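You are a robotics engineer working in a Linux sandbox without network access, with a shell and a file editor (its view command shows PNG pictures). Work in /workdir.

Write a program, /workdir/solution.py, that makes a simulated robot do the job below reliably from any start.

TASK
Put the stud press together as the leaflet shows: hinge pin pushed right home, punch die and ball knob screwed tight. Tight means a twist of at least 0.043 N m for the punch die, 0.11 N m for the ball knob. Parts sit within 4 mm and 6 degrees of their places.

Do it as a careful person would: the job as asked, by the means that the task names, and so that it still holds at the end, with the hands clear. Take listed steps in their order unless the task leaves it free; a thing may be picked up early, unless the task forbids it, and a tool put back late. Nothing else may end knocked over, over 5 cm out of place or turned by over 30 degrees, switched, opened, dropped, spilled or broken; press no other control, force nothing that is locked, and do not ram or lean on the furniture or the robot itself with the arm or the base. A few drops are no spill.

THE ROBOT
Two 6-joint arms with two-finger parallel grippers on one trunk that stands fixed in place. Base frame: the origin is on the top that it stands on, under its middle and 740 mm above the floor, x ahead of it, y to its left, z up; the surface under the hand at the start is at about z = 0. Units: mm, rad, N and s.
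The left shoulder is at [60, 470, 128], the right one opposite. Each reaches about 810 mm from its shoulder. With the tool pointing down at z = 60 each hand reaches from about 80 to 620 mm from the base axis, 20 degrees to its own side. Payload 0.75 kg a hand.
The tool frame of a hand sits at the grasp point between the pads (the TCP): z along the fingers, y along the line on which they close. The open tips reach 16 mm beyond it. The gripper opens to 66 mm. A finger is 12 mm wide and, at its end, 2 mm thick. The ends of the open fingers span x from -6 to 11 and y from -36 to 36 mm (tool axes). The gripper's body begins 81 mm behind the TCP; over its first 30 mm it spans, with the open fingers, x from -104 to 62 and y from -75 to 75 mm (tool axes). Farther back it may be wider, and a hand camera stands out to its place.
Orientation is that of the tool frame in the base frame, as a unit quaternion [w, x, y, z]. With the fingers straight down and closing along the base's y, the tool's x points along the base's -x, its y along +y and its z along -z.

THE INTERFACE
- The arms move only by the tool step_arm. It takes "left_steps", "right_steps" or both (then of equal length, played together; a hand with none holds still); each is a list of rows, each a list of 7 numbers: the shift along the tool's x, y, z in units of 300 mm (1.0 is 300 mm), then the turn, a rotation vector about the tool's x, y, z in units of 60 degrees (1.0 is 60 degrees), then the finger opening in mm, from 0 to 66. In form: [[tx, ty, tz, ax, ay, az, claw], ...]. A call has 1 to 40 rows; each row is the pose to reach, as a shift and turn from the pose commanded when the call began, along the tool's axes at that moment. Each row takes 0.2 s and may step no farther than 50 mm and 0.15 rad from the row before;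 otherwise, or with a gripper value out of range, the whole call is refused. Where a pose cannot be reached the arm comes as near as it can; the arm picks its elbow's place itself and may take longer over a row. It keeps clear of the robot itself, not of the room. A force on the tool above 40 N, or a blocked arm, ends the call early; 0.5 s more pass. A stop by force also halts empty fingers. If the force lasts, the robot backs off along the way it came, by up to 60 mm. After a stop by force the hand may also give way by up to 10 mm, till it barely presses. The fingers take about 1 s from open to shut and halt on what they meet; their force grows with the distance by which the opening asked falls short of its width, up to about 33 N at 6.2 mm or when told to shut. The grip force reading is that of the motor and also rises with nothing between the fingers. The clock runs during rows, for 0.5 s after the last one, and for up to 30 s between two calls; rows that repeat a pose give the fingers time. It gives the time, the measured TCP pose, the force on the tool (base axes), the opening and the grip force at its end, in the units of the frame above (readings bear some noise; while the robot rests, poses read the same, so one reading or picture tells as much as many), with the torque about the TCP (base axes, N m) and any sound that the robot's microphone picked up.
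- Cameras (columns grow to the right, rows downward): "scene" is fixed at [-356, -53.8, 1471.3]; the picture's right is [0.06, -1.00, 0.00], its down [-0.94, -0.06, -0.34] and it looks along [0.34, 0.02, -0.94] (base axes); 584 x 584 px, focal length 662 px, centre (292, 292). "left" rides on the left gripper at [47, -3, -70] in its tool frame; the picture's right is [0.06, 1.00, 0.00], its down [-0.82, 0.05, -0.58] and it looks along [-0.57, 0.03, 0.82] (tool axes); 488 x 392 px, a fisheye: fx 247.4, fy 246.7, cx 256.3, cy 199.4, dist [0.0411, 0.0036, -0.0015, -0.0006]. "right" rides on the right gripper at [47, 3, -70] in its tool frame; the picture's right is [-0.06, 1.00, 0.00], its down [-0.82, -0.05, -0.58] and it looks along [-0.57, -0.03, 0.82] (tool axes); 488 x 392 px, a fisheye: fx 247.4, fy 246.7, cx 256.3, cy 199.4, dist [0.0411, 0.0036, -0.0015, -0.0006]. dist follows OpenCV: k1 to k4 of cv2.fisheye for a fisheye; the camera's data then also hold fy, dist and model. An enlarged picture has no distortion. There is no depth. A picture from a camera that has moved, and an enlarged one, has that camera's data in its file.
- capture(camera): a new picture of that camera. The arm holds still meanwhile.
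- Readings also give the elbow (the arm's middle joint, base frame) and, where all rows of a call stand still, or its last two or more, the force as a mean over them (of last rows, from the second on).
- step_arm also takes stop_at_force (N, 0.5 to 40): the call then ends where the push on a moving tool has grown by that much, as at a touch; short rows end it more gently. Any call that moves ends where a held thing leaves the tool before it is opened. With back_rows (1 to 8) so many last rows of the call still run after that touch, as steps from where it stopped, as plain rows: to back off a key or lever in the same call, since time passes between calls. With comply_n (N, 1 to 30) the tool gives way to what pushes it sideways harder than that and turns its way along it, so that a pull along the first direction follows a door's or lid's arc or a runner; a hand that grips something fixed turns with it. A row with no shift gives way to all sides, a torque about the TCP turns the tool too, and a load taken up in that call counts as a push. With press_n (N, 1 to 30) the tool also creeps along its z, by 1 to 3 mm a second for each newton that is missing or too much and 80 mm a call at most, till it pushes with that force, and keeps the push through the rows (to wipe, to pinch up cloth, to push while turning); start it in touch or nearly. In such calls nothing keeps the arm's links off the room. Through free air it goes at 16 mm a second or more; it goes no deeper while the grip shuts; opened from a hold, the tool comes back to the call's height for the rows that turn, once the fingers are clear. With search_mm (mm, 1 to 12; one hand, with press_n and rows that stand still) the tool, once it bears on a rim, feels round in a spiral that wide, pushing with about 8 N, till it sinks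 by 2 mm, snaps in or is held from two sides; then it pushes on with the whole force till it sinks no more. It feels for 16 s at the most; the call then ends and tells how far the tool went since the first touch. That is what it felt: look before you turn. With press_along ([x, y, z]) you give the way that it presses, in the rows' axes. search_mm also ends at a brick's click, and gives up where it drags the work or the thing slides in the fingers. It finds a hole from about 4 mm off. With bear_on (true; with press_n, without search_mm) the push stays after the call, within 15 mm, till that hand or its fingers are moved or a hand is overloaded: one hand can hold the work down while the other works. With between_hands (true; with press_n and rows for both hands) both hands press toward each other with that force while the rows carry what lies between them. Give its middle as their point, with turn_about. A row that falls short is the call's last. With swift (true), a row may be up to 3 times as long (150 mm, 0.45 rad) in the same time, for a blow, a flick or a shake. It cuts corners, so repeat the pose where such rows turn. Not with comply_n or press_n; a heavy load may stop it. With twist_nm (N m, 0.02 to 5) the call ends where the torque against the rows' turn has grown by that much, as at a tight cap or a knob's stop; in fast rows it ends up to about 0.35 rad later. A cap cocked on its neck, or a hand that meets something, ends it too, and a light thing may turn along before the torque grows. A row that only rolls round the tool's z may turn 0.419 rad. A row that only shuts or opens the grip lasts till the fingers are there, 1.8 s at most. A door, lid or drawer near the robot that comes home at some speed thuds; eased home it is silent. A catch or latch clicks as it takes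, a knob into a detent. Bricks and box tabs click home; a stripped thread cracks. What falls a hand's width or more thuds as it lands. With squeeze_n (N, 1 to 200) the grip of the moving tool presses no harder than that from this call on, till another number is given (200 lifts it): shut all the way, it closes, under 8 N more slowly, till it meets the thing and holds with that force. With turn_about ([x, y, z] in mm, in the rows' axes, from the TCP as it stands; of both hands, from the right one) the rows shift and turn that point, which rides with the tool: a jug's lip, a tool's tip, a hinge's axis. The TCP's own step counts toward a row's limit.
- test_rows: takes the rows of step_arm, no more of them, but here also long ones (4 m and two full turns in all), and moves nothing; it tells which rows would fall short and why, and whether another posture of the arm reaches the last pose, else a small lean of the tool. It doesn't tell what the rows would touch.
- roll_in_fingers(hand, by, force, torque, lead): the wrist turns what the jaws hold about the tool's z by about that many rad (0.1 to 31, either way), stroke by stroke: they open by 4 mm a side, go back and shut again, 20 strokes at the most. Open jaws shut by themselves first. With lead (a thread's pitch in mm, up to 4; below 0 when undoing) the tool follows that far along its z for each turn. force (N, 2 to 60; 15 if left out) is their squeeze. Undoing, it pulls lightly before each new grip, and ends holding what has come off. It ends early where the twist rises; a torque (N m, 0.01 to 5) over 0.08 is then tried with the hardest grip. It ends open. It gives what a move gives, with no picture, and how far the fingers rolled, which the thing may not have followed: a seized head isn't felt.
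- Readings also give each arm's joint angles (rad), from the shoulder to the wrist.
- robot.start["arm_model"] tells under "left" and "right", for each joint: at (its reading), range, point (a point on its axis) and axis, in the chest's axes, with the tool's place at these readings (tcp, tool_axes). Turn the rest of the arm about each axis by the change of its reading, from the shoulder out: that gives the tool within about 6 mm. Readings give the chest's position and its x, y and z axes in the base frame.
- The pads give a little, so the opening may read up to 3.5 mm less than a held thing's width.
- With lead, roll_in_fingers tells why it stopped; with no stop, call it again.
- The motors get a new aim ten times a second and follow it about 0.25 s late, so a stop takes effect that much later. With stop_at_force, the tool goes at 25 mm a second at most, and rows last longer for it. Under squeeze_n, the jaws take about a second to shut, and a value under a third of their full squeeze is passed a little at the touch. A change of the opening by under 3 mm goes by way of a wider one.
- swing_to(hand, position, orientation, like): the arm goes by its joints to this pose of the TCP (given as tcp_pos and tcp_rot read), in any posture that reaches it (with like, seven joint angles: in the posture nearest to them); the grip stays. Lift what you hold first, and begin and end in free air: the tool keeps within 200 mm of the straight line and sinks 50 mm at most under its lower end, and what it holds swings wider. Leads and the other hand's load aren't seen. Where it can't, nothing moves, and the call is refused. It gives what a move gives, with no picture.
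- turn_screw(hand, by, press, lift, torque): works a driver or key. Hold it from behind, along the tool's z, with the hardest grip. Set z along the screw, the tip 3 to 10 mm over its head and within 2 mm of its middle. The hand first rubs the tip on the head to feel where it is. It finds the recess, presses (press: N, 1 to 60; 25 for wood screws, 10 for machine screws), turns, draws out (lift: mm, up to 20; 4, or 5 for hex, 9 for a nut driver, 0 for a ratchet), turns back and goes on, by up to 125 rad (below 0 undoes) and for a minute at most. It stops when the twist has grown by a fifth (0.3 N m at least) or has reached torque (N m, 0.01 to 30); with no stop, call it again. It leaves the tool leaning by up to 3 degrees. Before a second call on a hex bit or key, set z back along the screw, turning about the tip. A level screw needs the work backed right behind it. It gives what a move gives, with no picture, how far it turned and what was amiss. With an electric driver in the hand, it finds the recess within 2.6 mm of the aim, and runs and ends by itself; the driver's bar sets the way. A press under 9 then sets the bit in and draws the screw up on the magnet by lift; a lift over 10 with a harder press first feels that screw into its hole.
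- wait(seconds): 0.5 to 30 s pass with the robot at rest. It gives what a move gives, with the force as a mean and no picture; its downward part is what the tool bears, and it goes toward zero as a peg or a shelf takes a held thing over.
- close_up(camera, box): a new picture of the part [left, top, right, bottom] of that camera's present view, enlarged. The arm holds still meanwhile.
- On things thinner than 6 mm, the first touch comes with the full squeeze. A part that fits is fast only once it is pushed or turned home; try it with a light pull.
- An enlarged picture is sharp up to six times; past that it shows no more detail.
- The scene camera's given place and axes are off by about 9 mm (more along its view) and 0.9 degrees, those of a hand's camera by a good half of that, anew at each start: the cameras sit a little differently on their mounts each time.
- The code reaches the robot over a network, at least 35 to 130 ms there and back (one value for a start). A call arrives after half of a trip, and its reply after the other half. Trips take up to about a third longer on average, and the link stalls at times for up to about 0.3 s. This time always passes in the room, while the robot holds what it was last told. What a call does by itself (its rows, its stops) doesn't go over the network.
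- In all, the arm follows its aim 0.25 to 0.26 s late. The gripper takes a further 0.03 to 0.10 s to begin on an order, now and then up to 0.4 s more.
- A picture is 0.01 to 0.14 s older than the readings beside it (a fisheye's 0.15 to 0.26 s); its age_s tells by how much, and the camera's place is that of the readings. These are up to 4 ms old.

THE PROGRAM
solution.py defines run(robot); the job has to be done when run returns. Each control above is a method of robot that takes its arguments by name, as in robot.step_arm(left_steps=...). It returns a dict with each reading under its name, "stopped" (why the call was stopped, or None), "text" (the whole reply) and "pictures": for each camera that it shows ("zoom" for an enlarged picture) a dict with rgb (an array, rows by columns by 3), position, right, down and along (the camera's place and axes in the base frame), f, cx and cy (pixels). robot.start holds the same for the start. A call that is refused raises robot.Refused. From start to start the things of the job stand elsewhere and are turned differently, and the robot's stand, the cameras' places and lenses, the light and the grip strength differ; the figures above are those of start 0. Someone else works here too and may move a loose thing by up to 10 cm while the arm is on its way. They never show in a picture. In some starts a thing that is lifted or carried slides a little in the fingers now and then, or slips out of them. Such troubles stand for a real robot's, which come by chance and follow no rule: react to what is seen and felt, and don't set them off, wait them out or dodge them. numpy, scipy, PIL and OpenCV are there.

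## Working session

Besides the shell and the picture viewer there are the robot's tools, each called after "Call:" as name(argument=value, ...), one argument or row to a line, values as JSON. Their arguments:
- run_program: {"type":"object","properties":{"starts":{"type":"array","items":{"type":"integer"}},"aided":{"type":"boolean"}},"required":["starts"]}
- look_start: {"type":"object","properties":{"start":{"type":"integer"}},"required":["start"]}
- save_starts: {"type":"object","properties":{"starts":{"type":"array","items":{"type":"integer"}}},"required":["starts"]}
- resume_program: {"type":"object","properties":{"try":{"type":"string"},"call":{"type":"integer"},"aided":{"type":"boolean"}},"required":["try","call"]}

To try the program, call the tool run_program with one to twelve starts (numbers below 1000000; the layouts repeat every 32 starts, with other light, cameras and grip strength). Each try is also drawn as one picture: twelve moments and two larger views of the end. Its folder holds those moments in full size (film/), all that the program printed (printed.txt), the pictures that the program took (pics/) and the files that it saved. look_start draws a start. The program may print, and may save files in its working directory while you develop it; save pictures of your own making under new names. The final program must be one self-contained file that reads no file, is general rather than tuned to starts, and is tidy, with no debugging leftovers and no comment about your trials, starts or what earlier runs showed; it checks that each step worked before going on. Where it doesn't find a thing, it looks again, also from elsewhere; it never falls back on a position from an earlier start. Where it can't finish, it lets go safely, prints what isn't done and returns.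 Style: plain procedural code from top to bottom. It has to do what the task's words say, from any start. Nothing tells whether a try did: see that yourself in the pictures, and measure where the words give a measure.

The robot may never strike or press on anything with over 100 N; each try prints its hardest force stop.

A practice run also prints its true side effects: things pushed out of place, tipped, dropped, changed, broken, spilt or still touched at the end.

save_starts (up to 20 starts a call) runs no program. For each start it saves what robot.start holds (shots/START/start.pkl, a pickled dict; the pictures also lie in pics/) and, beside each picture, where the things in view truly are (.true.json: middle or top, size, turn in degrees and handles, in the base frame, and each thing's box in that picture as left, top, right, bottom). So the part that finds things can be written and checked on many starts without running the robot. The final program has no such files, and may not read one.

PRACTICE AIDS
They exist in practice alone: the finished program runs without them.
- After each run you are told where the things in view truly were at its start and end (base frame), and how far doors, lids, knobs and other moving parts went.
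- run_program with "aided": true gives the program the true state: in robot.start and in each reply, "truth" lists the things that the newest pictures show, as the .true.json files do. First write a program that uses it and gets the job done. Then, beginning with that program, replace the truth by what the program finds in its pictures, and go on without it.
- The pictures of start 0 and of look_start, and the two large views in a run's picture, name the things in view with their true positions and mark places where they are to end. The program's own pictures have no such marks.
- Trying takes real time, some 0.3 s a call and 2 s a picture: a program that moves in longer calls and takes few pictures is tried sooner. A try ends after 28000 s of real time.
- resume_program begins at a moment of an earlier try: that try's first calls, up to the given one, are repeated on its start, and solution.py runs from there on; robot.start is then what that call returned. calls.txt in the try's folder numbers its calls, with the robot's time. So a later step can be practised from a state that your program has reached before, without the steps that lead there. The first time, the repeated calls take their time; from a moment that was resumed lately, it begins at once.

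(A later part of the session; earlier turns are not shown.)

```bash
cd /workdir; cat src/f_motion.py src/g_sight.py
```

```text
# ---------------------------------------------------------------- moving

class Setback(Exception):
    """A step did not work out."""


link = SimpleNamespace(robot=None, dice=np.random.default_rng(0))


def take_readings(reply):
    for hand, arm in arms.items():
        arm.q = motor_angles(hand, reply)
        arm.goal = getattr(arm, "goal", arm.q)
        arm.gap, arm.squeeze = reply[hand + "_finger_gap"], reply[hand + "_finger_force"]
        arm.force, arm.torque = np.array(reply[hand + "_contact_force"]), np.array(reply[hand + "_torque"])
    return reply


def send(hand, rows, **options):
    """Moves one arm, and makes sure that both hands still have what they held."""
    reply = take_readings(link.robot.step_arm(**{hand + "_steps": rows}, **options))
    for side, arm in arms.items():
        told = side == hand and "left the tool" in (reply["stopped"] or "")
        if arm.held and (told or arm.gap < arm.width - 5):
            name, arm.held, arm.goal = arm.held, None, arm.q
            mislaid[name] = tool_pose(side) @ arm.grip
            raise Setback(f"the {name} slipped out of the {side} hand")
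    return reply


def give(hand, q):
    """How far each joint sags under the arm's weight, and half the width of the band in which friction holds it."""
    elbow, wrist, T = arm_points(hand, q)
    fore, tool = unit(wrist - elbow), T[:3, 2]
    wrist_loads = -np.cross([fore, unit(np.cross(fore, tool)), tool], 6.4 * tool - 1.6 * T[:3, 0])[:, 2]
    elbow, wrist, tip = (np.array([elbow, wrist, T[:3, 3]]) - SHOULDER[hand]) @ heading(q[0]) / 1000
    upper, lower = 0.7 * elbow + 1.2 * wrist + 0.5 * tip, 1.2 * wrist + 0.5 * tip - 1.7 * elbow
    sag = np.array([0, 24 * upper, 20 * lower, *wrist_loads])
    band = np.array([5.0, 3.0 + 10 * abs(upper), 4.8 + 6 * abs(lower), 3.0, 2.6, 5.0])
    return sag / 1000, band * arms[hand].drag / 1000


def motor_aim(hand, q, play):
    """What the motors must be told, to stand at q with their friction taken up by so much."""
    sag, band = give(hand, q)
    return q - sag + play * band


def rows_between(start, poses, opening):
    steps = inv(start) @ poses
    return np.column_stack([steps[:, :3, 3] / 300, rotvec(steps) / (60 * DEG), [opening] * len(steps)]).tolist()


def drive(hand, path, opening=None, rest=0, lean=False, **options):
    """Leads the motors through the postures of `path`, one a row, making up for each joint's sag and friction.

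    The path counts from where the arm stands; with `lean`, from where it was last sent,
    so that a push on something stays on.
    """
    arm = arms[hand]
    arm.opening = float(np.clip(arm.opening if opening is None else opening, 0, 66))
    if not lean:
        arm.play = np.clip(arm.play + 0.6 * (arm.goal - arm.q) / give(hand, arm.q)[1], -1, 1)
        arm.goal = arm.q
    path = list(path) or [arm.goal]
    path += path[-1:] * rest
    for first in range(0, len(path), 40):
        aims, plays, before = [motor_aim(hand, arm.goal, arm.play)], [], arm.goal
        for q in path[first:first + 40]:
            plays.append(np.clip((plays or [arm.play])[-1] + (q - before) / 5e-4, -1, 1))
            aims.append(motor_aim(hand, q, plays[-1]))
            before = q
        poses = ideal_pose(hand, np.array(aims))
        reply = send(hand, rows_between(poses[0], poses[1:], arm.opening), **options)
        arm.goal, arm.play, arm.swing = before, plays[-1], plays[-1] - arm.play
        if reply["stopped"] or "press_n" in options:
            arm.goal, arm.play = arm.q, np.zeros(6)
            break
    return reply


def load_of(hand):
    return (arms[hand].held, arms[hand].grip) if arms[hand].held else None


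def paced(hand, corners, solids):
    """Rows along straight lines in joint space that start and end gently and pass the solids slowly."""
    fine = np.vstack([corners[:1]] + [np.linspace(a, b, 41)[1:] for a, b in zip(corners, corners[1:])])
    poses = ideal_pose(hand, fine)
    steps = offset(poses[:-1], poses[1:])
    cost = np.max([norm(steps[:, :3]) / 38, norm(steps[:, 3:]) / 0.115, np.abs(np.diff(fine, axis=0)).max(1) / 0.17], 0)
    cost *= 1 + 2 * ramp(clearance(hand, fine[1:], solids, load=load_of(hand)), 30, 12)
    done = np.append(0, np.cumsum(cost + 1e-9))
    count = int(done[-1] + 2.2)
    speed = np.minimum(np.minimum(np.arange(count) + 1, count - np.arange(count)) / 2.5, 1)
    marks = np.cumsum(speed) / speed.sum() * done[-1]
    return np.stack([np.interp(marks, done, column) for column in fine.T], 1)


def side_step(hand, q):
    """A random posture near q, mostly higher up or drawn back."""
    dice, T = link.dice, ideal_pose(hand, q)
    kind, size = dice.integers(5), dice.uniform(0.3, 1.5)
    if kind == 0:
        return ideal_joints(hand, moved(back(T, 50 * size), z=dice.uniform(0, 30)))
    if kind == 1:
        return ideal_joints(hand, moved(T, *size * dice.normal((0, 0, 60), 30)))
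    if kind == 2:
        return q + size * dice.normal((0, -0.15, 0, 0, 0, 0), 0.04)
    if kind == 3:
        return q + size * dice.normal((0, -0.1, 0, 0, 0, 0), (0.12, 0.12, 0.15, 0.3, 0.3, 0.5))
    return q + (dice.uniform(JOINT_LOW, JOINT_HIGH) - q) * 0.3 * size


def find_route(hand, start, end, solids):
    """Corners of a way through joint space that keeps clear of the solids, or None."""
    room = min(joint_room(hand, start), 0) - 0.03
    ends = clearance(hand, [start, end], solids, load=load_of(hand))
    scale, margin = np.array([600, 600, 500, 220, 220, 110]), 22

    def free(a, b):
        q = np.linspace(a, b, int(norm((b - a) * scale) / 16) + 2)
        need = [gap - 2 + 0.004 * margin * np.maximum(norm((q - tip) * scale) - 25, 0) for gap, tip in zip(ends, (start, end))]
        need = np.minimum(np.minimum(*need), margin)
        return np.all(joint_room(hand, q) > room) and all(
            np.all(clearance(hand, q[part], solids, load=load_of(hand)) > need[part])
            for part in (slice(None, None, -4), slice(None)))

    if free(start, end):
        return [start, end]
    trees = [[[start]], [[end]]]
    for count in range(900):
        margin = 22 - count / 75
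        grown, facing = trees[count % 2], trees[1 - count % 2]
        base = grown[link.dice.integers(len(grown))]
        q = side_step(hand, base[-1])
        if free(base[-1], q):
            grown.append(base + [q])
            for branch in sorted(facing, key=lambda way: norm((way[-1] - q) * scale))[:2]:
                if free(q, branch[-1]):
                    route = grown[-1] + branch[::-1]
                    route = route[::-1] if count % 2 else route
                    for i in range(len(route) - 2, 0, -1):
                        if free(route[i - 1], route[i + 1]):
                            del route[i]
                    return route
    return None


def go_to_best(hand, poses, cost, skip=(), opening=None, rest=0):
    """Travels through free air to the cheapest pose that there is a way to, and tells which it was."""
    solids = surroundings(hand, skip)
    arms[hand].opening = arms[hand].opening if opening is None else opening
    for i in np.argsort(cost)[:5]:
        route = np.isfinite(cost[i]) and find_route(hand, arms[hand].q, exact_joints(hand, poses[i]), solids)
        if route:
            reply = drive(hand, paced(hand, np.array(route), solids), rest=rest)
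            if reply["stopped"]:
                raise Setback(f"the {hand} arm was stopped on its way: {reply['stopped']}")
            return i
    raise Setback(f"the {hand} arm has no free way")


def travel(hand, target, **options):
    go_to_best(hand, [target], [0], **options)


def line(hand, start, end, step, pivot=np.eye(4)):
    """Postures in which a point of the tool goes straight from one pose to another."""
    a, b = start @ pivot, end @ pivot
    d = offset(a, b)
    count = int(max(norm(d[:3]) / step, norm(d[3:]) / min(0.1, step / 150))) + 1
    return [exact_joints(hand, between(a, b, (k + 1) / count) @ inv(pivot)) for k in range(count)]


def slide(hand, target, step=10.0, lean=False, pivot=np.eye(4), **options):
    """Goes straight to a pose, by so many mm a row."""
    start = tool_pose(hand, arms[hand].goal if lean else None)
    return drive(hand, line(hand, start, target, step, pivot), lean=lean, **options)


def settle(hand, target, within=0.8, tries=6, weights=(1, 1, 1), pivot=np.eye(4)):
    """Corrects the arm until a point of the tool rests at the target, leaving alone the joints that are right.

    From how far a joint falls short where it turns back, its friction is learnt.
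    """
    arm = arms[hand]
    aim = exact_joints(hand, target)
    for left in range(tries, -1, -1):
        reached, rates = chain_pose(hand, arm.q, arm.errors)
        miss = offset(reached @ pivot, target @ pivot)
        there = norm(miss[:3] * weights) < within and norm(miss[3:]) < 0.012 * max(within, 1)
        if there or not left:
            return there
        rates = carry(reached[:3, :3] @ pivot[:3, 3]) @ rates[:, JOINT_LINKS] * np.append(weights, [60] * 3)[:, None]
        moving = np.abs(aim - arm.q) * norm(rates.T) > np.array([2.0, 2.0, 1.6, 0, 0, 0]) * within
        step = np.zeros(6)
        step[moving] = np.linalg.lstsq(rates[:, moving], rates @ (aim - arm.q), rcond=0.05)[0]
        step[np.abs(step) * norm(rates.T) < 0.3 * within] = 0
        drive(hand, np.linspace(arm.q, arm.q + np.clip(step, -0.06, 0.06), 3)[1:])
        short = np.clip((arm.goal - arm.q) / give(hand, arm.q)[1], -1, 1)
        arm.drag = np.clip(arm.drag * (1 + 0.12 * arm.swing * short), 0.5, 1.4)


def set_fingers(hand, opening, lean=False, **options):
    return drive(hand, [], opening, rest=2, lean=lean, **options)


def roll(hand, angle, step=0.4, **options):
    """Turns the wrist alone, by so many rad a row."""
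    arm, count = arms[hand], int(abs(angle) / step) + 1
    rows = [[0, 0, 0, 0, 0, angle * (k + 1) / count / (60 * DEG), arm.opening] for k in range(count)]
    reply = send(hand, rows, **options)
    arm.goal = arm.q if reply["stopped"] else arm.goal + angle * np.eye(6)[5]
    arm.play[5] = 0
    return reply


def moved(T, x=0.0, y=0.0, z=0.0):
    """T shifted along the base's axes."""
    return shift(x, y, z) @ T


def back(T, distance):
    """T drawn back along its own z."""
    return T @ shift(0, 0, -distance)


def posture_cost(hand, q):
    """Grows toward the ends of the joints' ranges, a straight wrist and a stretched arm."""
    room = joint_room(hand, q)
    cost = 12 * ramp(room, 0.35, 0) ** 2 + 6 * ramp(q[..., 4], 0.7, 0.2) + 4 * ramp(q[..., 2], 1.2, 0.5)
    return np.where(room > 0, cost + 0.4 * np.abs(q[..., 3]) + 0.2 * np.abs(q[..., 5]), np.inf)


def rate_poses(hand, poses, solids, opening=None, load=None, want=15.0, need=2.0):
    """The cost of each row of poses that the arm has to pass in turn; infinite where it cannot."""
    q = rough_joints(hand, poses)
    cost = posture_cost(hand, q).max(1)
    cost[np.abs(np.diff(q, axis=1)).max((1, 2), initial=0) > 1.5] = np.inf
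    cost[back(poses, HAND_LENGTH)[..., 2, 3].min(1) < 70] = np.inf
    gap = np.full(len(q), 30.0)
    for k in range(q.shape[1]):
        i = np.flatnonzero(np.isfinite(cost) & (gap > need))
        if len(i):
            gap[i] = np.minimum(gap[i], clearance(hand, q[i, k], solids, opening, load))
    return np.where(gap > need, cost + 20 * ramp(gap, want, need) ** 2, np.inf)


def circle(hand, tool, axis, radius):
    """Leads the tool once round a small circle about the axis, and back to its middle."""
    spokes = (aimed(axis, (0.3, 0.5, 0.7)) @ SPINS[::3])[:, :3, 0]
    path = [exact_joints(hand, moved(tool, *radius * spoke)) for spoke in [*spokes, spokes[0], np.zeros(3)]]
    drive(hand, path, lean=True)


def park(hand):
    side = np.sign(SHOULDER[hand][1])
    spot_ = aimed(-EZ, -heading(-0.5 * side), (270, 360 * side, 300))
    if norm((spot_ - tool_pose(hand))[:3, 3]) > 25:
        travel(hand, spot_)


def nearer_hand(point):
    return min(HANDS, key=lambda hand: norm(SHOULDER[hand] - point))


# ---------------------------------------------------------------- looking, and learning the arms' errors

CAMERA = shift(47, 0, -70) @ turn(EY, -35 * DEG) @ turn(EZ, np.pi / 2)
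ARM_NOISE = np.diag([0.25] * 3 + [0.0012] * 3) ** 2
survey = SimpleNamespace(sightings=[], stands=[], doubt=np.diag(np.tile(ARM_DOUBT, 2) ** 2))


def as_view(hand, picture):
    """A picture with the posture in which it was taken."""
    arm = arms[hand]
    told = pose(np.stack([picture["right"], picture["down"], picture["along"]], 1), picture["position"])
    lens = {key: picture[key] for key in ("f", "fy", "cx", "cy", "dist", "model") if key in picture}
    if not hasattr(arm, "mount"):
        arm.mount = inv(ideal_pose(hand, arm.q)) @ pose(rotation(rotvec(told)), told[:3, 3])
        arm.lens, arm.size = lens, np.array(picture["rgb"].shape[1::-1])
    return dict(rgb=balanced(picture["rgb"], arm.greens), lens=lens, hand=hand, q=arm.q, gap=arm.gap)


def snap(hand):
    return as_view(hand, link.robot.capture(camera=hand)["pictures"][hand])


def zoom(hand, points, radius):
    """An enlarged picture of the balls round the points."""
    arm = arms[hand]
    X = apply(inv(tool_pose(hand) @ mount_pose(hand)), np.atleast_2d(points))
    uv, reach = project(dict(lens=arm.lens), X), arm.lens["f"] * radius / norm(X)[:, None]
    low, high = (uv - reach).min(0), (uv + reach).max(0)
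    half = np.clip(max(high - low) / 2, 42, 190)
    middle = np.clip((low + high) / 2, half, arm.size - half)
    box = np.round([*middle - half, *middle + half]).tolist()
    return as_view(hand, link.robot.close_up(camera=hand, box=box)["pictures"]["zoom"])


def mount_pose(hand):
    return nudge(arms[hand].mount, arms[hand].errors[-6:])


def camera_pose(view):
    return tool_pose(view["hand"], view["q"]) @ mount_pose(view["hand"])


def camera_rates(view, point):
    """The camera's pose, and how each of the arm's errors moves a point that it sees."""
    T, rates = chain_pose(view["hand"], view["q"], arms[view["hand"]].errors)
    camera = T @ mount_pose(view["hand"])
    from_camera = carry(point - camera[:3, 3])
    rates = np.hstack([carry(point - T[:3, 3]) @ rates, from_camera @ np.kron(np.eye(2), T[:3, :3])])
    both = np.zeros((6, len(survey.doubt)))
    first = HANDS.index(view["hand"]) * len(ARM_DOUBT)
    both[:, first:first + len(ARM_DOUBT)] = rates
    return camera, both, from_camera @ ARM_NOISE @ from_camera.T


def stand_rates(index):
    """How x, y and yaw of one of the frame's stands move it."""
    rates = np.zeros((6, len(survey.doubt)))
    rates[[0, 1, 5], 2 * len(ARM_DOUBT) + 3 * index + np.arange(3)] = 1
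    return rates


def new_stand(T, mm, rad):
    """Notes that the frame now stands near T."""
    survey.stands.append(np.array([T[0, 3], T[1, 3], azimuth(T[:3, 0])]))
    survey.doubt = np.pad(survey.doubt, (0, 3))
    survey.doubt[-3:, -3:] = np.diag([mm, mm, rad]) ** 2
    note_frame(standing(T[0, 3], T[1, 3], 0, azimuth(T[:3, 0])))


def adjust():
    """Finds the errors of both arms and the frame's stands that explain all sightings best."""
    belief = 1 / np.append(np.tile(ARM_DOUBT, 2), [100, 100, 1] * len(survey.stands)) ** 2
    for _ in range(4):
        A = np.diag(belief)
        b = -belief * np.pad(np.append(*(arms[hand].errors for hand in HANDS)), (0, 3 * len(survey.stands)))
        for seen in survey.sightings:
            x, y, yaw = survey.stands[seen["stand"]]
            T = standing(x, y, 0, yaw)
            camera, rates, noise = camera_rates(seen, T[:3, 3])
            rates = stand_rates(seen["stand"]) - rates
            miss = offset(T, camera @ seen["pose"])
            weight = np.linalg.solve(np.eye(6) + seen["gained"] @ noise, seen["gained"])
            weight = weight / (1 + seen.get("misfit", 0) / 30)
            A, b = A + rates.T @ weight @ rates, b + rates.T @ weight @ miss
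            seen["terms"] = rates, miss, weight
        survey.doubt = np.linalg.inv(A)
        step = survey.doubt @ b
        for seen in survey.sightings:
            rates, miss, weight = seen.pop("terms")
            seen["misfit"] = (miss - rates @ step) @ weight @ (miss - rates @ step)
        for hand, part in zip(HANDS, step[:2 * len(ARM_DOUBT)].reshape(2, -1)):
            arms[hand].errors = arms[hand].errors + part
        survey.stands = list(survey.stands + step[2 * len(ARM_DOUBT):].reshape(-1, 3))
    x, y, yaw = survey.stands[-1]
    note_frame(standing(x, y, 0, yaw))


def screens(view, skip=()):
    """What may hide a thing in the view: the fingers, what they hold, the other arm and the known things."""
    arm, solids = arms[view["hand"]], finger_solids(view["gap"])
    if arm.held and arm.held not in skip:
        solids += placed(MODELS[arm.held]["solids"], arm.grip)
    solids = placed(solids, tool_pose(view["hand"], view["q"])) + ROOM[2:]
    for name, T in world.items():
        if name not in skip:
            solids += placed(MODELS[name]["solids"], T)
    return solids + arm_solids(other(view["hand"]), skip)


def outline_score(view, camera, tinted, model, T, shifts, reach):
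    """For T moved by each shift: how much more of the tint lies just inside its outline than outside."""
    points, _, out = contour(model, apply(inv(T), camera[:3, 3]))
    every = len(points) // 100 + 1
    points, out = apply(T, points[::every]), out[::every] @ T[:3, :3].T
    sides = points + shifts[:, None] + np.reshape([-reach, reach], (2, 1, 1, 1)) * out
    uv = project(view, apply(inv(camera), sides.reshape(-1, 3)).reshape(sides.shape))
    inside, outside = sample(tinted, uv)
    return np.mean((inside - outside) * in_picture(view, uv[1]), -1)


def grid(span, pitch, T=np.eye(4), levels=(0,)):
    """Shifts that cover a square in the xy plane of T, at each of the levels."""
    steps = np.arange(-(span // pitch), span // pitch + 1) * pitch
    return np.stack(np.meshgrid(steps, steps, levels), -1).reshape(-1, 3) @ T[:3, :3].T


def facing(camera, point):
    """A pose whose xy plane lies across the camera's line of sight to the point."""
    return aimed(point - camera[:3, 3], (0.3, 0.5, 0.7))


def outline_search(view, model, guesses, span):
    """Each guess shifted over the table to where its outline suits the model's tint best; the best first."""
    camera, tinted = camera_pose(view), cv2.GaussianBlur(model["tint"](view["rgb"]), (0, 0), 2.0)
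    found = []
    for T in guesses:
        for shifts, reach in ((grid(span, 10), 6.3), (grid(16, 4), 4.3)):
            scores = outline_score(view, camera, tinted, model, T, shifts, reach)
            T = moved(T, *shifts[scores.argmax()])
        found.append((scores.max(), T))
    return [T for _, T in sorted(found, key=lambda item: -item[0])]


def fit_frame(view, T):
    """Fits the frame's outline in the view, starting from T. Returns a sighting."""
    camera, rates, noise = camera_rates(view, T[:3, 3])
    rates = stand_rates(len(survey.stands) - 1) - rates
    doubt = 2 * (rates @ survey.doubt @ rates.T + noise)
    middle = apply(T, (-40, 0, 100))
    spread = np.sqrt(np.trace((carry(middle - T[:3, 3]) @ doubt @ carry(middle - T[:3, 3]).T)[:3, :3]))
    if spread > 4:
        shifts = grid(min(2 * spread, 45), 3, facing(camera, middle))
        tinted = cv2.GaussianBlur(blue(view["rgb"]), (0, 0), 1.5)
        T = moved(T, *shifts[outline_score(view, camera, tinted, FRAME_OUTLINE, T, shifts, 4).argmax()])
    reaches = [reach for reach in (11, 8, 6, 6, 4) if reach < 2 * spread + 3] + [3, 2.5, 1.5]
    T, gained, share = fit_edges([view], [camera], [screens(view, ["frame"])], FRAME_OUTLINE, T, doubt, reaches)
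    miss = offset(world["frame"], T)
    surprise = miss @ gained @ np.linalg.solve(np.eye(6) + doubt @ gained, miss)
    return dict(hand=view["hand"], q=view["q"], pose=inv(camera) @ T, gained=gained, share=share,
                stand=len(survey.stands) - 1, good=share > 0.6 and surprise < 25)


def sight_frame(view):
    """Learns from the frame's outline in the view. Tells whether it was where it should be."""
    seen = fit_frame(view, world["frame"])
    if seen["good"]:
        survey.sightings.append(seen)
        adjust()
    return seen["good"]


def search_frame(view, guesses, span):
    """Looks for the frame round the guesses and, if it is there, takes that as its stand."""
    new_stand(guesses[0], 20, 0.12)
    fits = []
    for T in outline_search(view, FRAME_OUTLINE, guesses, span)[:6]:
        world["frame"] = T
        fits.append((fit_frame(view, T), T))
    seen, T = max(fits, key=lambda fit: fit[0]["share"] * fit[0]["good"])
    survey.stands[-1][:] = T[0, 3], T[1, 3], azimuth(T[:3, 0])
    if seen["good"] and seen["share"] > 0.7:
        survey.sightings.append(seen)
        adjust()
        return True
    del world["frame"]
    return False


def viewpoints(hand, target, distances, elevations, count=300, above=6.0):
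    """Random tool poses whose camera shows the target so many degrees above its axis, and what each costs."""
    dice = link.dice
    rise = dice.uniform(*elevations, count) * DEG
    away = heading(dice.uniform(-np.pi, np.pi, count)) * np.cos(rise)[:, None] + np.outer(np.sin(rise), EZ)
    away[:, :2] += 0.3 * unit(SHOULDER[hand] - target)[..., :2] * np.cos(rise)[:, None]
    eyes = target + unit(away) * dice.uniform(*distances, (count, 1))
    poses = aimed(target - eyes, dice.normal(size=(count, 3)), eyes) @ turn(EX, -above * DEG) @ inv(CAMERA)
    cost = rate_poses(hand, poses[:, None], surroundings(hand), load=load_of(hand), want=30, need=20)
    cost += 1.5 * np.abs(rough_joints(hand, poses) - arms[hand].q).max(1)
    return poses[np.isfinite(cost)], cost[np.isfinite(cost)]


def study_frame(hand, count):
    """Looks at the frame from the sides that tell most about the arm's errors. Tells how often it fitted."""
    fitted = 0
    for _ in range(count):
        middle = apply(world["frame"], (-40, 0, 100))
        poses, cost = viewpoints(hand, middle, (230, 300), (10, 65))
        for i, T in enumerate(poses):
            _, rates, noise = camera_rates(dict(hand=hand, q=rough_joints(hand, T)), middle)
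            rates = stand_rates(len(survey.stands) - 1) - rates
            cost[i] -= 2.5 * np.linalg.slogdet(rates @ survey.doubt @ rates.T + 2 * noise)[1]
        go_to_best(hand, poses, cost, rest=2)
        fitted += sight_frame(snap(hand))
    return fitted


def find_frame(hand):
    """Looks at the middle of the table, from one side after another, until the frame is found."""
    world.pop("frame", None)
    guesses = standing(200, 0, 0, np.arange(0, 360, 10) * DEG) @ inv(FRAME_MIDDLE)
    for _ in range(6):
        go_to_best(hand, *viewpoints(hand, np.array([200, 0, 90]), (330, 380), (30, 50)), rest=2)
        if search_frame(snap(hand), guesses, 140):
            return
    raise Setback("the frame was not found")


def find_leaflet():
    """Finds the leaflet's stand, so that the arms can keep clear of it."""
    model, guesses = MODELS["leaflet"], standing(350, 0, 0, np.arange(-20, 21, 4) * DEG)
    doubt = np.diag([10, 10, 1, 0.005, 0.005, 0.05]) ** 2
    for hand in HANDS * 3:
        poses, cost = viewpoints(hand, np.array([400, 0, 120]), (400, 480), (30, 60), 600, 12)
        go_to_best(hand, poses, cost + 0.05 * np.abs((poses @ CAMERA)[:, :2, 3] - (80, 0)).sum(1), rest=2)
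        view = snap(hand)
        park(hand)
        fits = [fit_edges([view], [camera_pose(view)], [screens(view)], model, T, doubt, (12, 8, 6, 4, 3), 1.5)
                for T in outline_search(view, model, guesses, 170)[:3]]
        T, _, share = max(fits, key=lambda fit: fit[2])
        if share > 0.6:
            world["leaflet"] = T
            return
    raise Setback("the leaflet was not found")
```

```bash
cd /workdir; cat src/h_search.py; cat src/j_frame.py
```

```text
# ---------------------------------------------------------------- finding things

CELL = 2.4
PLAN_X, PLAN_Y = np.arange(-140, 480, CELL), np.arange(-450, 480, CELL)
SWEEP_ABOVE, SWEEP_WIDTH = 19.0, 0.48
SURE = 0.6


def sight_worth(sight):
    """How much a view is worth for a spot on the table, by its steepness and nearness."""
    return ramp(unit(sight)[..., 2], 0.5, 0.8) * ramp(norm(sight), 560, 300)


def sweep(hand, views, centre):
    """Looks down on the part of the table round the centre that the views show least."""
    spots = np.stack(np.meshgrid(PLAN_X[15:-45:6], PLAN_Y[15:-10:6], 12), -1).reshape(-1, 3)
    solids = ROOM[2:] + [solid for name, T in world.items() for solid in placed(MODELS[name]["solids"], T)]
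    spots = spots[distance_to(solids, spots, 10) > 1]
    need = 0.06 + 0.94 * ramp(norm(spots[:, :2] - centre[:2]), 290, 120)
    for view in views:
        camera = camera_pose(view)
        shown = in_picture(view, project(view, apply(inv(camera), spots)), 15)
        shown &= ray_depth(screens(view), camera[:3, 3], spots) > 1
        need *= 1 - 0.75 * shown * sight_worth(camera[:3, 3] - spots)
    targets = spots[link.dice.choice(len(spots), 400, p=need ** 2 / np.sum(need ** 2))]
    poses, cost = viewpoints(hand, targets, (260, 320), (58, 88), 400, SWEEP_ABOVE)
    poses, cost = poses[np.argsort(cost)[:60]], np.sort(cost)[:60]
    axes, gain = poses @ CAMERA @ turn(EX, SWEEP_ABOVE * DEG), []
    for axis in axes:
        X = apply(inv(axis), spots)
        shown = (np.abs(X[:, :2]).max(1) < SWEEP_WIDTH * X[:, 2]) & (ray_depth(solids, axis[:3, 3], spots) > 1)
        gain.append(np.sum(need ** 2 * shown * sight_worth(axis[:3, 3] - spots)))
    best = go_to_best(hand, poses, cost - 25 * np.array(gain) / max(gain, default=1), opening=66, rest=2)
    views.append(zoom(hand, apply(axes[best], 300 * EZ), 300 * SWEEP_WIDTH))


def unexplained(view, name):
    """A coarse picture of how far the view is free, and a mask without the edges of known things."""
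    rows, columns = view["rgb"].shape[:2]
    uv = np.stack(np.meshgrid(np.arange(0, columns, 4), np.arange(0, rows, 4)), -1)
    camera, solids = camera_pose(view), screens(view, [name])
    eye = camera[:3, 3]
    depth = ray_depth(solids, eye, apply(camera, pixel_rays(view, uv).reshape(-1, 3))).reshape(uv.shape[:2])
    heed = np.ones((rows, columns), np.float32)
    for known, T in world.items():
        if known != name:
            points, along, _ = contour(MODELS[known], apply(inv(T), eye))
            shown = ray_depth(solids, eye, apply(T, points)) > 0.98
            strokes = points[shown, None] + np.array([[-2.5], [2.5]]) * along[shown, None]
            strokes = project(view, apply(inv(camera) @ T, strokes))
            cv2.polylines(heed, np.int32(strokes[np.abs(strokes).max((1, 2)) < 999].round()), False, 0, 4)
    return np.minimum(depth, 3000).astype(np.float32), heed


def plan(views, masks, height, colours):
    """What the views agree on at this height: twelve layers of level edges, and one for each colour."""
    points = np.stack(np.meshgrid(PLAN_X, PLAN_Y, height), -1).reshape(len(PLAN_Y), -1, 3)
    total = np.zeros((12 + len(colours), *points.shape[:2]), np.float32)
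    weights = np.full(points.shape[:2], 0.3, np.float32)
    for view, (depth, heed) in zip(views, masks):
        camera = camera_pose(view)
        uv, sight = project(view, apply(inv(camera), points)), camera[:3, 3] - points
        weight = sight_worth(sight) * in_picture(view, uv) * (sample(depth, uv / 4) > norm(sight) - 8)
        rows, columns = np.nonzero(weight)
        if len(rows):
            rows, columns = slice(rows.min(), rows.max() + 1), slice(columns.min(), columns.max() + 1)
            uv, weight = uv[rows, columns], weight[rows, columns]
            uv = cv2.warpAffine(uv, 2 * np.eye(2, 3), (2 * uv.shape[1], 2 * len(uv)), borderMode=cv2.BORDER_REPLICATE)
            rgb = sample(cv2.blur(view["rgb"], (3, 3)), uv)
            total[:12, rows, columns] += edge_layers(rgb, 2, sample(heed, uv))[:, ::2, ::2] * weight
            for layer, (colour, _) in zip(total[12:], colours):
                layer[rows, columns] += colour(rgb[::2, ::2]) * weight
            weights[rows, columns] += weight
    return np.pad(total / weights, ((0, 0), (100, 100), (100, 100)))


def ground_heights(skip):
    """The height of the known things over each cell of the plan."""
    cells = np.stack(np.meshgrid(PLAN_X, PLAN_Y, 0), -1).reshape(-1, 3)
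    depth = ray_depth(obstacles(skip, False), 1e6 * EZ, cells)
    return np.float32(1e6 * (1 - depth)).reshape(len(PLAN_Y), -1)


def plan_search(name, views, rests, heights, count):
    """The likeliest poses of a thing, with their scores: one of its `rests`, on ground of one of the heights."""
    model, masks, plans = MODELS[name], [unexplained(view, name) for view in views], {}
    colours = model.get("colours", [])
    ground, reach = ground_heights([name]), 2 * round(0.6 * model["radius"] / CELL) + 1
    lowest, highest = cv2.erode(ground, np.ones((3, 3))), cv2.dilate(ground, np.ones((reach, reach)))

    def lookup(point, layer):
        height = 4 + 6 * round((point[2] - 4) / 6)
        if height not in plans:
            plans[height] = plan(views, masks, height, colours)
        row, column = 100 + round(point[1] / CELL), 100 + round(point[0] / CELL)
        return plans[height][layer, row:row + len(PLAN_Y), column:column + len(PLAN_X)]

    best, which = np.zeros(ground.shape), np.zeros(ground.shape, int)
    poses = [(moved(T, z=height), height) for height in heights for T in rests]
    for index, (T, height) in enumerate(poses):
        points, along, out = contour(model, apply(inv(T), 1e5 * EZ))
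        zone = np.searchsorted([top for _, top in colours], points[:, 2])
        points, along, out = apply(T, points), along @ T[:3, :3].T, out @ T[:3, :3].T
        keep = np.flatnonzero((np.abs(along[:, 2]) < 0.9) & (points[:, 2] < 110 + height))
        keep = keep[np.argsort(azimuth(points[keep] - points[keep].mean(0)))][::len(keep) // 60 + 1]
        sectors = [np.mean([lookup(points[i], layer_of(out[i])) for i in part], 0) for part in np.array_split(keep, 6)]
        score = np.mean(np.sqrt(np.maximum(sectors, 0)), 0) ** 2
        for k in set(zone[keep]) if colours else ():
            score *= 0.1 + 0.9 * np.mean([lookup(points[i] - 3 * out[i], 12 + k) for i in keep[zone[keep] == k][::3]], 0)
        score *= (lowest < height + 3) & (highest > height - 3)
        which[score > best] = index
        best = np.maximum(best, score)
    peaks = np.argwhere(best >= cv2.dilate(best, np.ones((7, 7))))
    peaks = peaks[np.argsort(-best[tuple(peaks.T)])[:count]]
    return [(best[j, i], moved(poses[which[j, i]][0], PLAN_X[i], PLAN_Y[j])) for j, i in peaks]


def outline_match(view, camera, solids, model, T, shifts, mm):
    """For T moved by each shift: the sum of the edges within so many mm of its outline, and their count."""
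    eye, back = camera[:3, 3], inv(camera)
    scale = min(1.0, round(2 / (mm * pixels_per_mm(view, camera, apply(T, model["middle"]))), 1) or 0.1)
    if scale not in view.setdefault("layers", {}):
        small = cv2.resize(view["rgb"], None, fx=scale, fy=scale, interpolation=cv2.INTER_AREA)
        view["layers"][scale] = edge_layers(small, 2)
    layers = view["layers"][scale]
    points, along, _ = contour(model, apply(inv(T), eye))
    every = len(points) // 120 + 1
    points, along = apply(T, points[::every]), along[::every] @ T[:3, :3].T
    uv = project(view, apply(back, points))
    keep = in_picture(view, uv) & (ray_depth(solids, eye, points) > 0.98)
    layer = (layer_of(project(view, apply(back, points + along)) - uv)[keep] + 6) % 12
    uv = project(view, apply(back, (points[keep] + shifts[:, None]).reshape(-1, 3))).reshape(len(shifts), -1, 2)
    at = np.clip((uv + 0.5) * scale, 0, np.array(layers.shape[:0:-1]) - 1).astype(int)
    return np.sum(layers[layer, at[..., 1], at[..., 0]], 1), keep.sum()


def home_in(name, views, guesses, shifts, doubt, cameras=None, slack=1.0):
    """Fits a thing in the views, from the best of all guesses and shifts. Returns its pose and the share found."""
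    model, cameras = MODELS[name], cameras or [camera_pose(view) for view in views]
    solids, starts = [screens(view, [name]) for view in views], []
    for T in guesses:
        sums, counts = zip(*(outline_match(*seen, model, T, shifts, 1.6) for seen in zip(views, cameras, solids)))
        scores = np.sum(sums, 0) / (sum(counts) + 20) * (1 - 0.01 * norm(shifts))
        starts.append((scores.max(), moved(T, *shifts[scores.argmax()])))
    fits = [fit_edges(views, cameras, solids, model, T, doubt, (2.5, 1.8, 1.2, 0.8, 0.6), slack, guesses[0])
            for _, T in sorted(starts, key=lambda start: -start[0])[:3]]
    T, _, share = max(fits, key=lambda fit: fit[2])
    return T, share


def resting(name, tilt, height, step=360):
    """Poses of a thing tilted about its y with its middle over the origin, turned in steps of so many degrees."""
    T = turn(EY, tilt * DEG) @ shift(*-MODELS[name]["middle"])
    return list(shift(0, 0, height) @ turn(EZ, np.arange(0, 360, step) * DEG) @ T)


# How each thing rests where it was laid out, on ground of which heights.
RESTS = {"die tray": (list(turn(EZ, np.arange(0, 360, 4) * DEG)), [0]),
         "lever tray": (list(turn(EZ, np.arange(0, 360, 4) * DEG)), [0]),
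         "cup": ([shift(0, 0, -15)], [46]), "spring": ([np.eye(4)], [46]), "ram": ([np.eye(4)], [0, 6]),
         "punch": (resting("punch", 180, 15.5), [0, 6]), "lever": (resting("lever", 0, 5, 3), [18]),
         "pin": (resting("pin", 87, 7, 12), [0, 6, 10]), "knob": ([shift(0, 0, 15)], [0, 6])}

# How a part may come to lie when it has fallen, and on what.
FALLEN = {"cup": resting("cup", 90, 11, 15) + resting("cup", 180, 14.4), "spring": resting("spring", 90, 11.1, 15)[:12],
          "ram": resting("ram", 86.4, 11, 6) + resting("ram", 180, 47.9), "punch": resting("punch", 90, 7.6, 15),
          "lever": resting("lever", 180, 5, 3), "pin": [], "knob": []}
GROUNDS = [0, 6, 11, 16, 46]


def uneven(name, T):
    """Tells whether a thing at T may be tilted by what it lies on."""
    return abs(T[2, 2]) < 0.7 if name != "lever" else abs(T[2, 3] - 23) > 3 or T[2, 2] < 0.999


def rest_doubt(name, T):
    """How far a thing that was seen roughly may be from where it seemed to be."""
    return np.diag([4, 4, 3, 0.15, 0.15, 0.12] if uneven(name, T) else [4, 4, 1.2, 0.004, 0.004, 0.12]) ** 2


def near_poses(name, T):
    """T and the same turned a little about the thing's middle."""
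    middle, large = pose(p=apply(T, MODELS[name]["middle"])), MODELS[name]["radius"] > 80
    yaws = np.array([0, -1, 1]) * (2 if large else 6) if large or uneven(name, T) else (0,)
    tilts = np.array([0, -1, 1]) * (5 if large else 12) if uneven(name, T) else (0,)
    level = T[:3, 1] if large else unit(np.cross(EZ, T[:3, 2]))
    return [middle @ turn(EZ, yaw * DEG) @ turn(level, tilt * DEG) @ inv(middle) @ T for yaw in yaws for tilt in tilts]


def showing(views, name, T, count, least=0.0):
    """The views that show the most of a thing at T, and more than the `least` share of it."""
    rim, worth = apply(T, MODELS[name]["edges"][::len(MODELS[name]["edges"]) // 40 + 1, :3]), []
    for view in views:
        camera = camera_pose(view)
        shown = in_picture(view, project(view, apply(inv(camera), rim)))
        shown &= ray_depth(screens(view, [name]), camera[:3, 3], rim) > 0.98
        worth.append((shown.mean() > least) * shown.mean() * np.sqrt(pixels_per_mm(view, camera, rim.mean(0))))
    return [views[i] for i in np.argsort(worth)[::-1][:count] if worth[i] > 0.3 * max(worth)]


def spot(name, views, anyhow):
    """Where the views show a thing, at its usual rest or `anyhow`: the candidates with their scores, the best first."""
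    rests, heights = RESTS[name]
    if anyhow and name in FALLEN:
        rests, heights = rests + FALLEN[name], sorted({*heights, *GROUNDS} - {10})
    found = []
    for score, T in plan_search(name, views, rests, heights, 1 if "tray" in name else 5):
        best = showing(views, name, T, 4)
        if score > 0.04 and best:
            T, share = home_in(name, best, near_poses(name, T), grid(4, 1.3), rest_doubt(name, T))
            found.append((score * share ** 2, score, share, T))
    return sorted(found, key=lambda item: -item[0])


def go_and_see(hand, points, distances, elevations, skip=(), earlier=(), apart=45, side=None):
    """Takes the camera to where it sees the points best: so many degrees away from the earlier views, or from a side."""
    middle = np.mean(points, 0)
    poses, cost = viewpoints(hand, middle, distances, elevations, 500 if side is None else 1500, 14)
    eyes, solids = (poses @ CAMERA)[:, :3, 3], surroundings(hand, ["table", *skip])
    for view in earlier:
        along = np.abs(unit(eyes - middle) @ unit(camera_pose(view)[:3, 3] - middle))
        cost += 30 * ramp(np.arccos(along), apart * DEG, 0)
    if side is not None:
        cost += 25 * np.arccos(unit(eyes - middle) @ unit(side))
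    order = np.argsort(cost)[:80]
    hidden = np.array([np.mean(ray_depth(solids, eyes[i], points) < 0.99) for i in order])
    go_to_best(hand, poses[order], cost[order] + 40 * hidden, rest=2)


def two_views(hand, name, T, margin, elevations):
    """Enlarged pictures, from two sides, of a thing at T."""
    model, views = MODELS[name], []
    rim = apply(T, model["edges"][::len(model["edges"]) // 40 + 1, :3])
    middle, radius = apply(T, model["middle"]), model["radius"] + margin
    bare = distance_to(obstacles([name], False), rim, 10) > 2
    rim = rim[bare] if bare.any() else rim
    near = max(165, 1.9 * radius)
    for _ in range(2):
        go_and_see(hand, rim, (near, near + 45), elevations, [name], views)
        views.append(zoom(hand, middle, radius))
    return views


def look_closely(hand, name, T):
    """Looks at a loose thing from two sides and notes its pose. Tells whether it was there, near T."""
    views = two_views(hand, name, T, 18, (35, 88))
    T, share = home_in(name, views, near_poses(name, T), grid(8, 1.6, levels=(-4, -2, 0, 2, 4)), rest_doubt(name, T))
    if share > SURE:
        world[name] = with_hole(views, T) if name == "knob" else T
    return share > SURE


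def still_there(name, views):
    """Tells whether the views leave no doubt that a known thing is where it was."""
    T = world[name]
    best = showing(views, name, T, 3, 0.7)
    return not best or home_in(name, best, [T], grid(4, 1.3), rest_doubt(name, T))[1] > 0.4


def seek(hand, names, centre, anyhow=False):
    """Looks over the table round the centre until it has found the things.

    With `anyhow`, they may have fallen, and what else is loose there may have moved too.
    """
    views, tried, names = [], [], list(names)
    for count in range(18):
        if count in (9, 14):
            park(hand)
            hand = other(hand)
        sweep(hand, views, centre)
        if anyhow and count in (2, 6):
            for name in [name for name in RESTS if name in world and name not in mounted + names]:
                if not still_there(name, views):
                    forget(name)
                    names.insert(0, name) if "tray" in name else None
        for name in [name for name in names if name not in world and count >= 2]:
            for _, score, share, T in spot(name, views, anyhow or count >= 7)[:2]:
                middle = apply(T, MODELS[name]["middle"])
                if share > SURE and score > 0.15 and ("tray" in name or not (anyhow or count >= 7)):
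                    world[name] = T
                    centre = middle if "tray" in name and not anyhow else centre
                elif share > (0.45 if count >= 4 else 0.55 if anyhow else 1):
                    if sum(n == name and norm(middle - p) < 12 for n, p in tried) < 1 + count // 9:
                        tried.append((name, middle))
                        look_closely(hand, name, T)
                if name in world:
                    break
            if name not in world and "tray" in name:
                break
        if all(name in world for name in names):
            return park(hand)
    raise Setback("not found: " + ", ".join(name for name in names if name not in world))


def find_hole(view, camera, centre):
    """The direction in which the knob's hole opens, or None where the view does not show it."""
    height = np.linspace(-1, 1, 4000)
    ways = heading(2.39996 * np.arange(4000)) * np.sqrt(1 - height ** 2)[:, None] + np.outer(height, EZ)
    eye, points = camera[:3, 3], centre + 15.8 * ways
    uv = project(view, apply(inv(camera), points))
    shown = (np.sum(unit(eye - points) * ways, 1) > 0.3) & in_picture(view, uv)
    shown &= ray_depth(screens(view, ["knob"]), eye, points) > 1
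    ways, colours = ways[shown], sample(view["rgb"], uv[shown])
    level, apart = colours[:, 0], np.arccos(np.clip(ways @ ways.T, -1, 1)) / DEG
    inside, ring = apart < 13, (apart > 20) & (apart < 27)
    around = np.sort(np.where(ring & (red(colours) > 0.5), level, 1e-3), 1)[:, -36:][:, :1].ravel()
    contrast = 1 - inside @ level / inside.sum(1) / around
    if len(ways) < 100 or contrast.max() < 0.45:
        return None
    best = contrast.argmax()
    return unit((apart[best] < 24) * ramp(level / around[best], 0.9, 0.7) @ ways)


def with_hole(views, T):
    """The knob's pose T, turned as the views show its hole. A hole that they do not show is underneath."""
    holes = [find_hole(view, camera_pose(view), T[:3, 3]) for view in views]
    holes = [hole for hole in holes if hole is not None] or [-T[:3, 2] if T[2, 2] > 0.3 else -EZ]
    return aimed(-np.sum(holes, 0), (0.3, 0.5, 0.7), T[:3, 3])


# ---------------------------------------------------------------- setting the frame to rights

# The frame is too heavy to lift. It is slid to where both hands reach all of it, and turned about its pivot.
WORK_YAW, WORK_SPOT = -50 * DEG, np.array([180.0, 15.0, 0.0])
PIVOT = shift(-48, 0, 0)
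SPANNER_PLAY = 51 * DEG


def footprint(yaws):
    """Points on the rim of the frame's foot, from its pivot, at each of the yaws."""
    rim = FRAME_OUTLINE["edges"][:, :3]
    return apply(turn(EZ, yaws) @ inv(PIVOT), rim[rim[:, 2] < 5][::3] * (1, 1, 0) + 6 * EZ).reshape(-1, 3)


def plan_frame():
    """Where the frame's pivot should go, by what angle to turn it there, and the loose parts in the way."""
    here, yaw = (world["frame"] @ PIVOT)[:3, 3], azimuth(world["frame"][:3, 0])
    loose = [name for name in ("ram", "punch", "pin", "knob") if name in world]
    fixed = obstacles(["frame", "table", *loose])
    short, plans = wrap(WORK_YAW - yaw), []
    for angle in (short, short - 2 * np.pi * np.sign(short)):
        swept = footprint(yaw + np.linspace(0, angle, int(abs(angle) / 0.15) + 2))
        for spot_ in [here, *(WORK_SPOT + grid(50, 10))]:
            way = [footprint(yaw) + here + (spot_ - here) * share for share in (0.3, 0.6)]
            points = np.vstack([swept + spot_] + way)
            cost = 60 * ramp(distance_to(fixed, swept + spot_, 25).min(), 22, -8) ** 2 + 1.5 * abs(angle)
            cost += 8 * (norm(spot_ - WORK_SPOT) / 40) ** 2 + 0.05 * norm(spot_ - here) + 4 * (norm(spot_ - here) > 0)
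            blocking = [name for name in loose
                        if distance_to(placed(MODELS[name]["solids"], world[name]), points, 20).min() < 16]
            plans.append((cost + 12 * len(blocking), spot_, angle, blocking, points))
    return min(plans, key=lambda plan_: plan_[0])[1:]


def refind_frame(hand, guess):
    """Finds the frame again near the guess, after it has moved."""
    guesses = guess @ PIVOT @ turn(EZ, np.arange(-32, 33, 8) * DEG) @ inv(PIVOT)
    for _ in range(3):
        world["frame"] = guess
        go_to_best(hand, *viewpoints(hand, apply(guess, (-40, 0, 100)), (260, 320), (25, 55)), rest=2)
        del world["frame"]
        if search_frame(snap(hand), guesses, 40):
            return
    find_frame(hand)


def turn_frame(angle):
    """Turns the frame on the spot, with the open fingers as a spanner across its arm."""
    pivot = world["frame"] @ PIVOT
    hand = nearer_hand(pivot[:3, 3])
    roll = angle + np.sign(angle) * SPANNER_PLAY
    tools = pivot @ shift(0, 0, 147) @ turn(EZ, np.array([0, np.pi])) @ turn(EX, np.pi)
    ends = rough_joints(hand, tools)[:, 5, None] - [0, roll]
    tool = tools[go_to_best(hand, back(tools, 45), np.abs(ends).max(1), opening=66)]
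    settle(hand, back(tool, 45), 2, 3)
    slide(hand, tool, 10)
    for part in np.linspace(0, roll, int(abs(roll) / 0.9) + 2)[1:]:
        sunk = tool[2, 3] + tool_pose(hand, arms[hand].goal)[2, 3] - tool_pose(hand)[2, 3]
        slide(hand, moved(tool, z=max(sunk - tool[2, 3], -10)) @ turn(EZ, -part), 15, lean=True)
    slide(hand, tool_pose(hand) @ turn(EZ, np.sign(angle) * (SPANNER_PLAY - 0.05)), 15)
    guess = standing(*tool_pose(hand)[:2, 3], 0, azimuth(pivot[:3, 0]) + angle) @ inv(PIVOT)
    slide(hand, back(tool_pose(hand), 45), 10)
    refind_frame(hand, guess)
    park(hand)


def drag_frame(way):
    """Slides the frame by its anvil, low enough not to tip it."""
    tools = (world["frame"] @ SPINS[:, None] @ back(across(27, [-45, -55]), 9)).reshape(-1, 4, 4)
    costs = {}
    for hand in HANDS:
        costs[hand] = rate_poses(hand, approach(tools), surroundings(hand), 56, want=8, need=0.5)
        costs[hand] += rate_poses(hand, approach(moved(tools, *way)), surroundings(hand, ["frame"]), 56, need=3)
        costs[hand] += 0.2 * np.abs(tools[:, :3, 1] @ way)
    hand = min(HANDS, key=lambda side: costs[side].min())
    tool = tools[go_to_best(hand, back(tools, 45), costs[hand], opening=56)]
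    arms[hand].wide, arms[hand].way_out = 56, back(tool, 45)
    settle(hand, back(tool, 45), 2.5, 2)
    reach_in(hand, tool)
    drive(hand, [], 0, rest=1, squeeze_n=200)
    start = aim = tool_pose(hand)
    for _ in range(10):
        left = way - (tool_pose(hand) - start)[:3, 3] * (1, 1, 0)
        if norm(left) < 6 or norm((aim - tool_pose(hand))[:3, 3]) > 70 or arms[hand].gap < 30:
            break
        aim = moved(aim, *unit(left) * min(norm(left) + 4, 20))
        if slide(hand, aim, 5, lean=True)["stopped"]:
            break
    gone = (tool_pose(hand) - start)[:3, 3] * (1, 1, 0)
    guess = moved(world["frame"] @ turn(EZ, 0.0075 * gone @ world["frame"][:3, 1]), *gone)
    let_go(hand)
    refind_frame(hand, guess)
    park(hand)


def set_frame():
    """Brings the frame to its working stand, after clearing its way of loose parts."""
    for _ in range(10):
        spot_, angle, blocking, swept = plan_frame()
        way = spot_ - (world["frame"] @ PIVOT)[:3, 3]
        if norm(way) < 14 and abs(angle) < 7 * DEG:
            break
        if blocking:
            locate(blocking[0])
            restage(blocking[0], swept)
            for hand in HANDS:
                park(hand)
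        elif norm(way) > 14:
            drag_frame(way)
        else:
            turn_frame(np.clip(angle, -1.8, 1.8))
    for hand in HANDS[::-1]:
        study_frame(hand, 1)
        park(hand)
```

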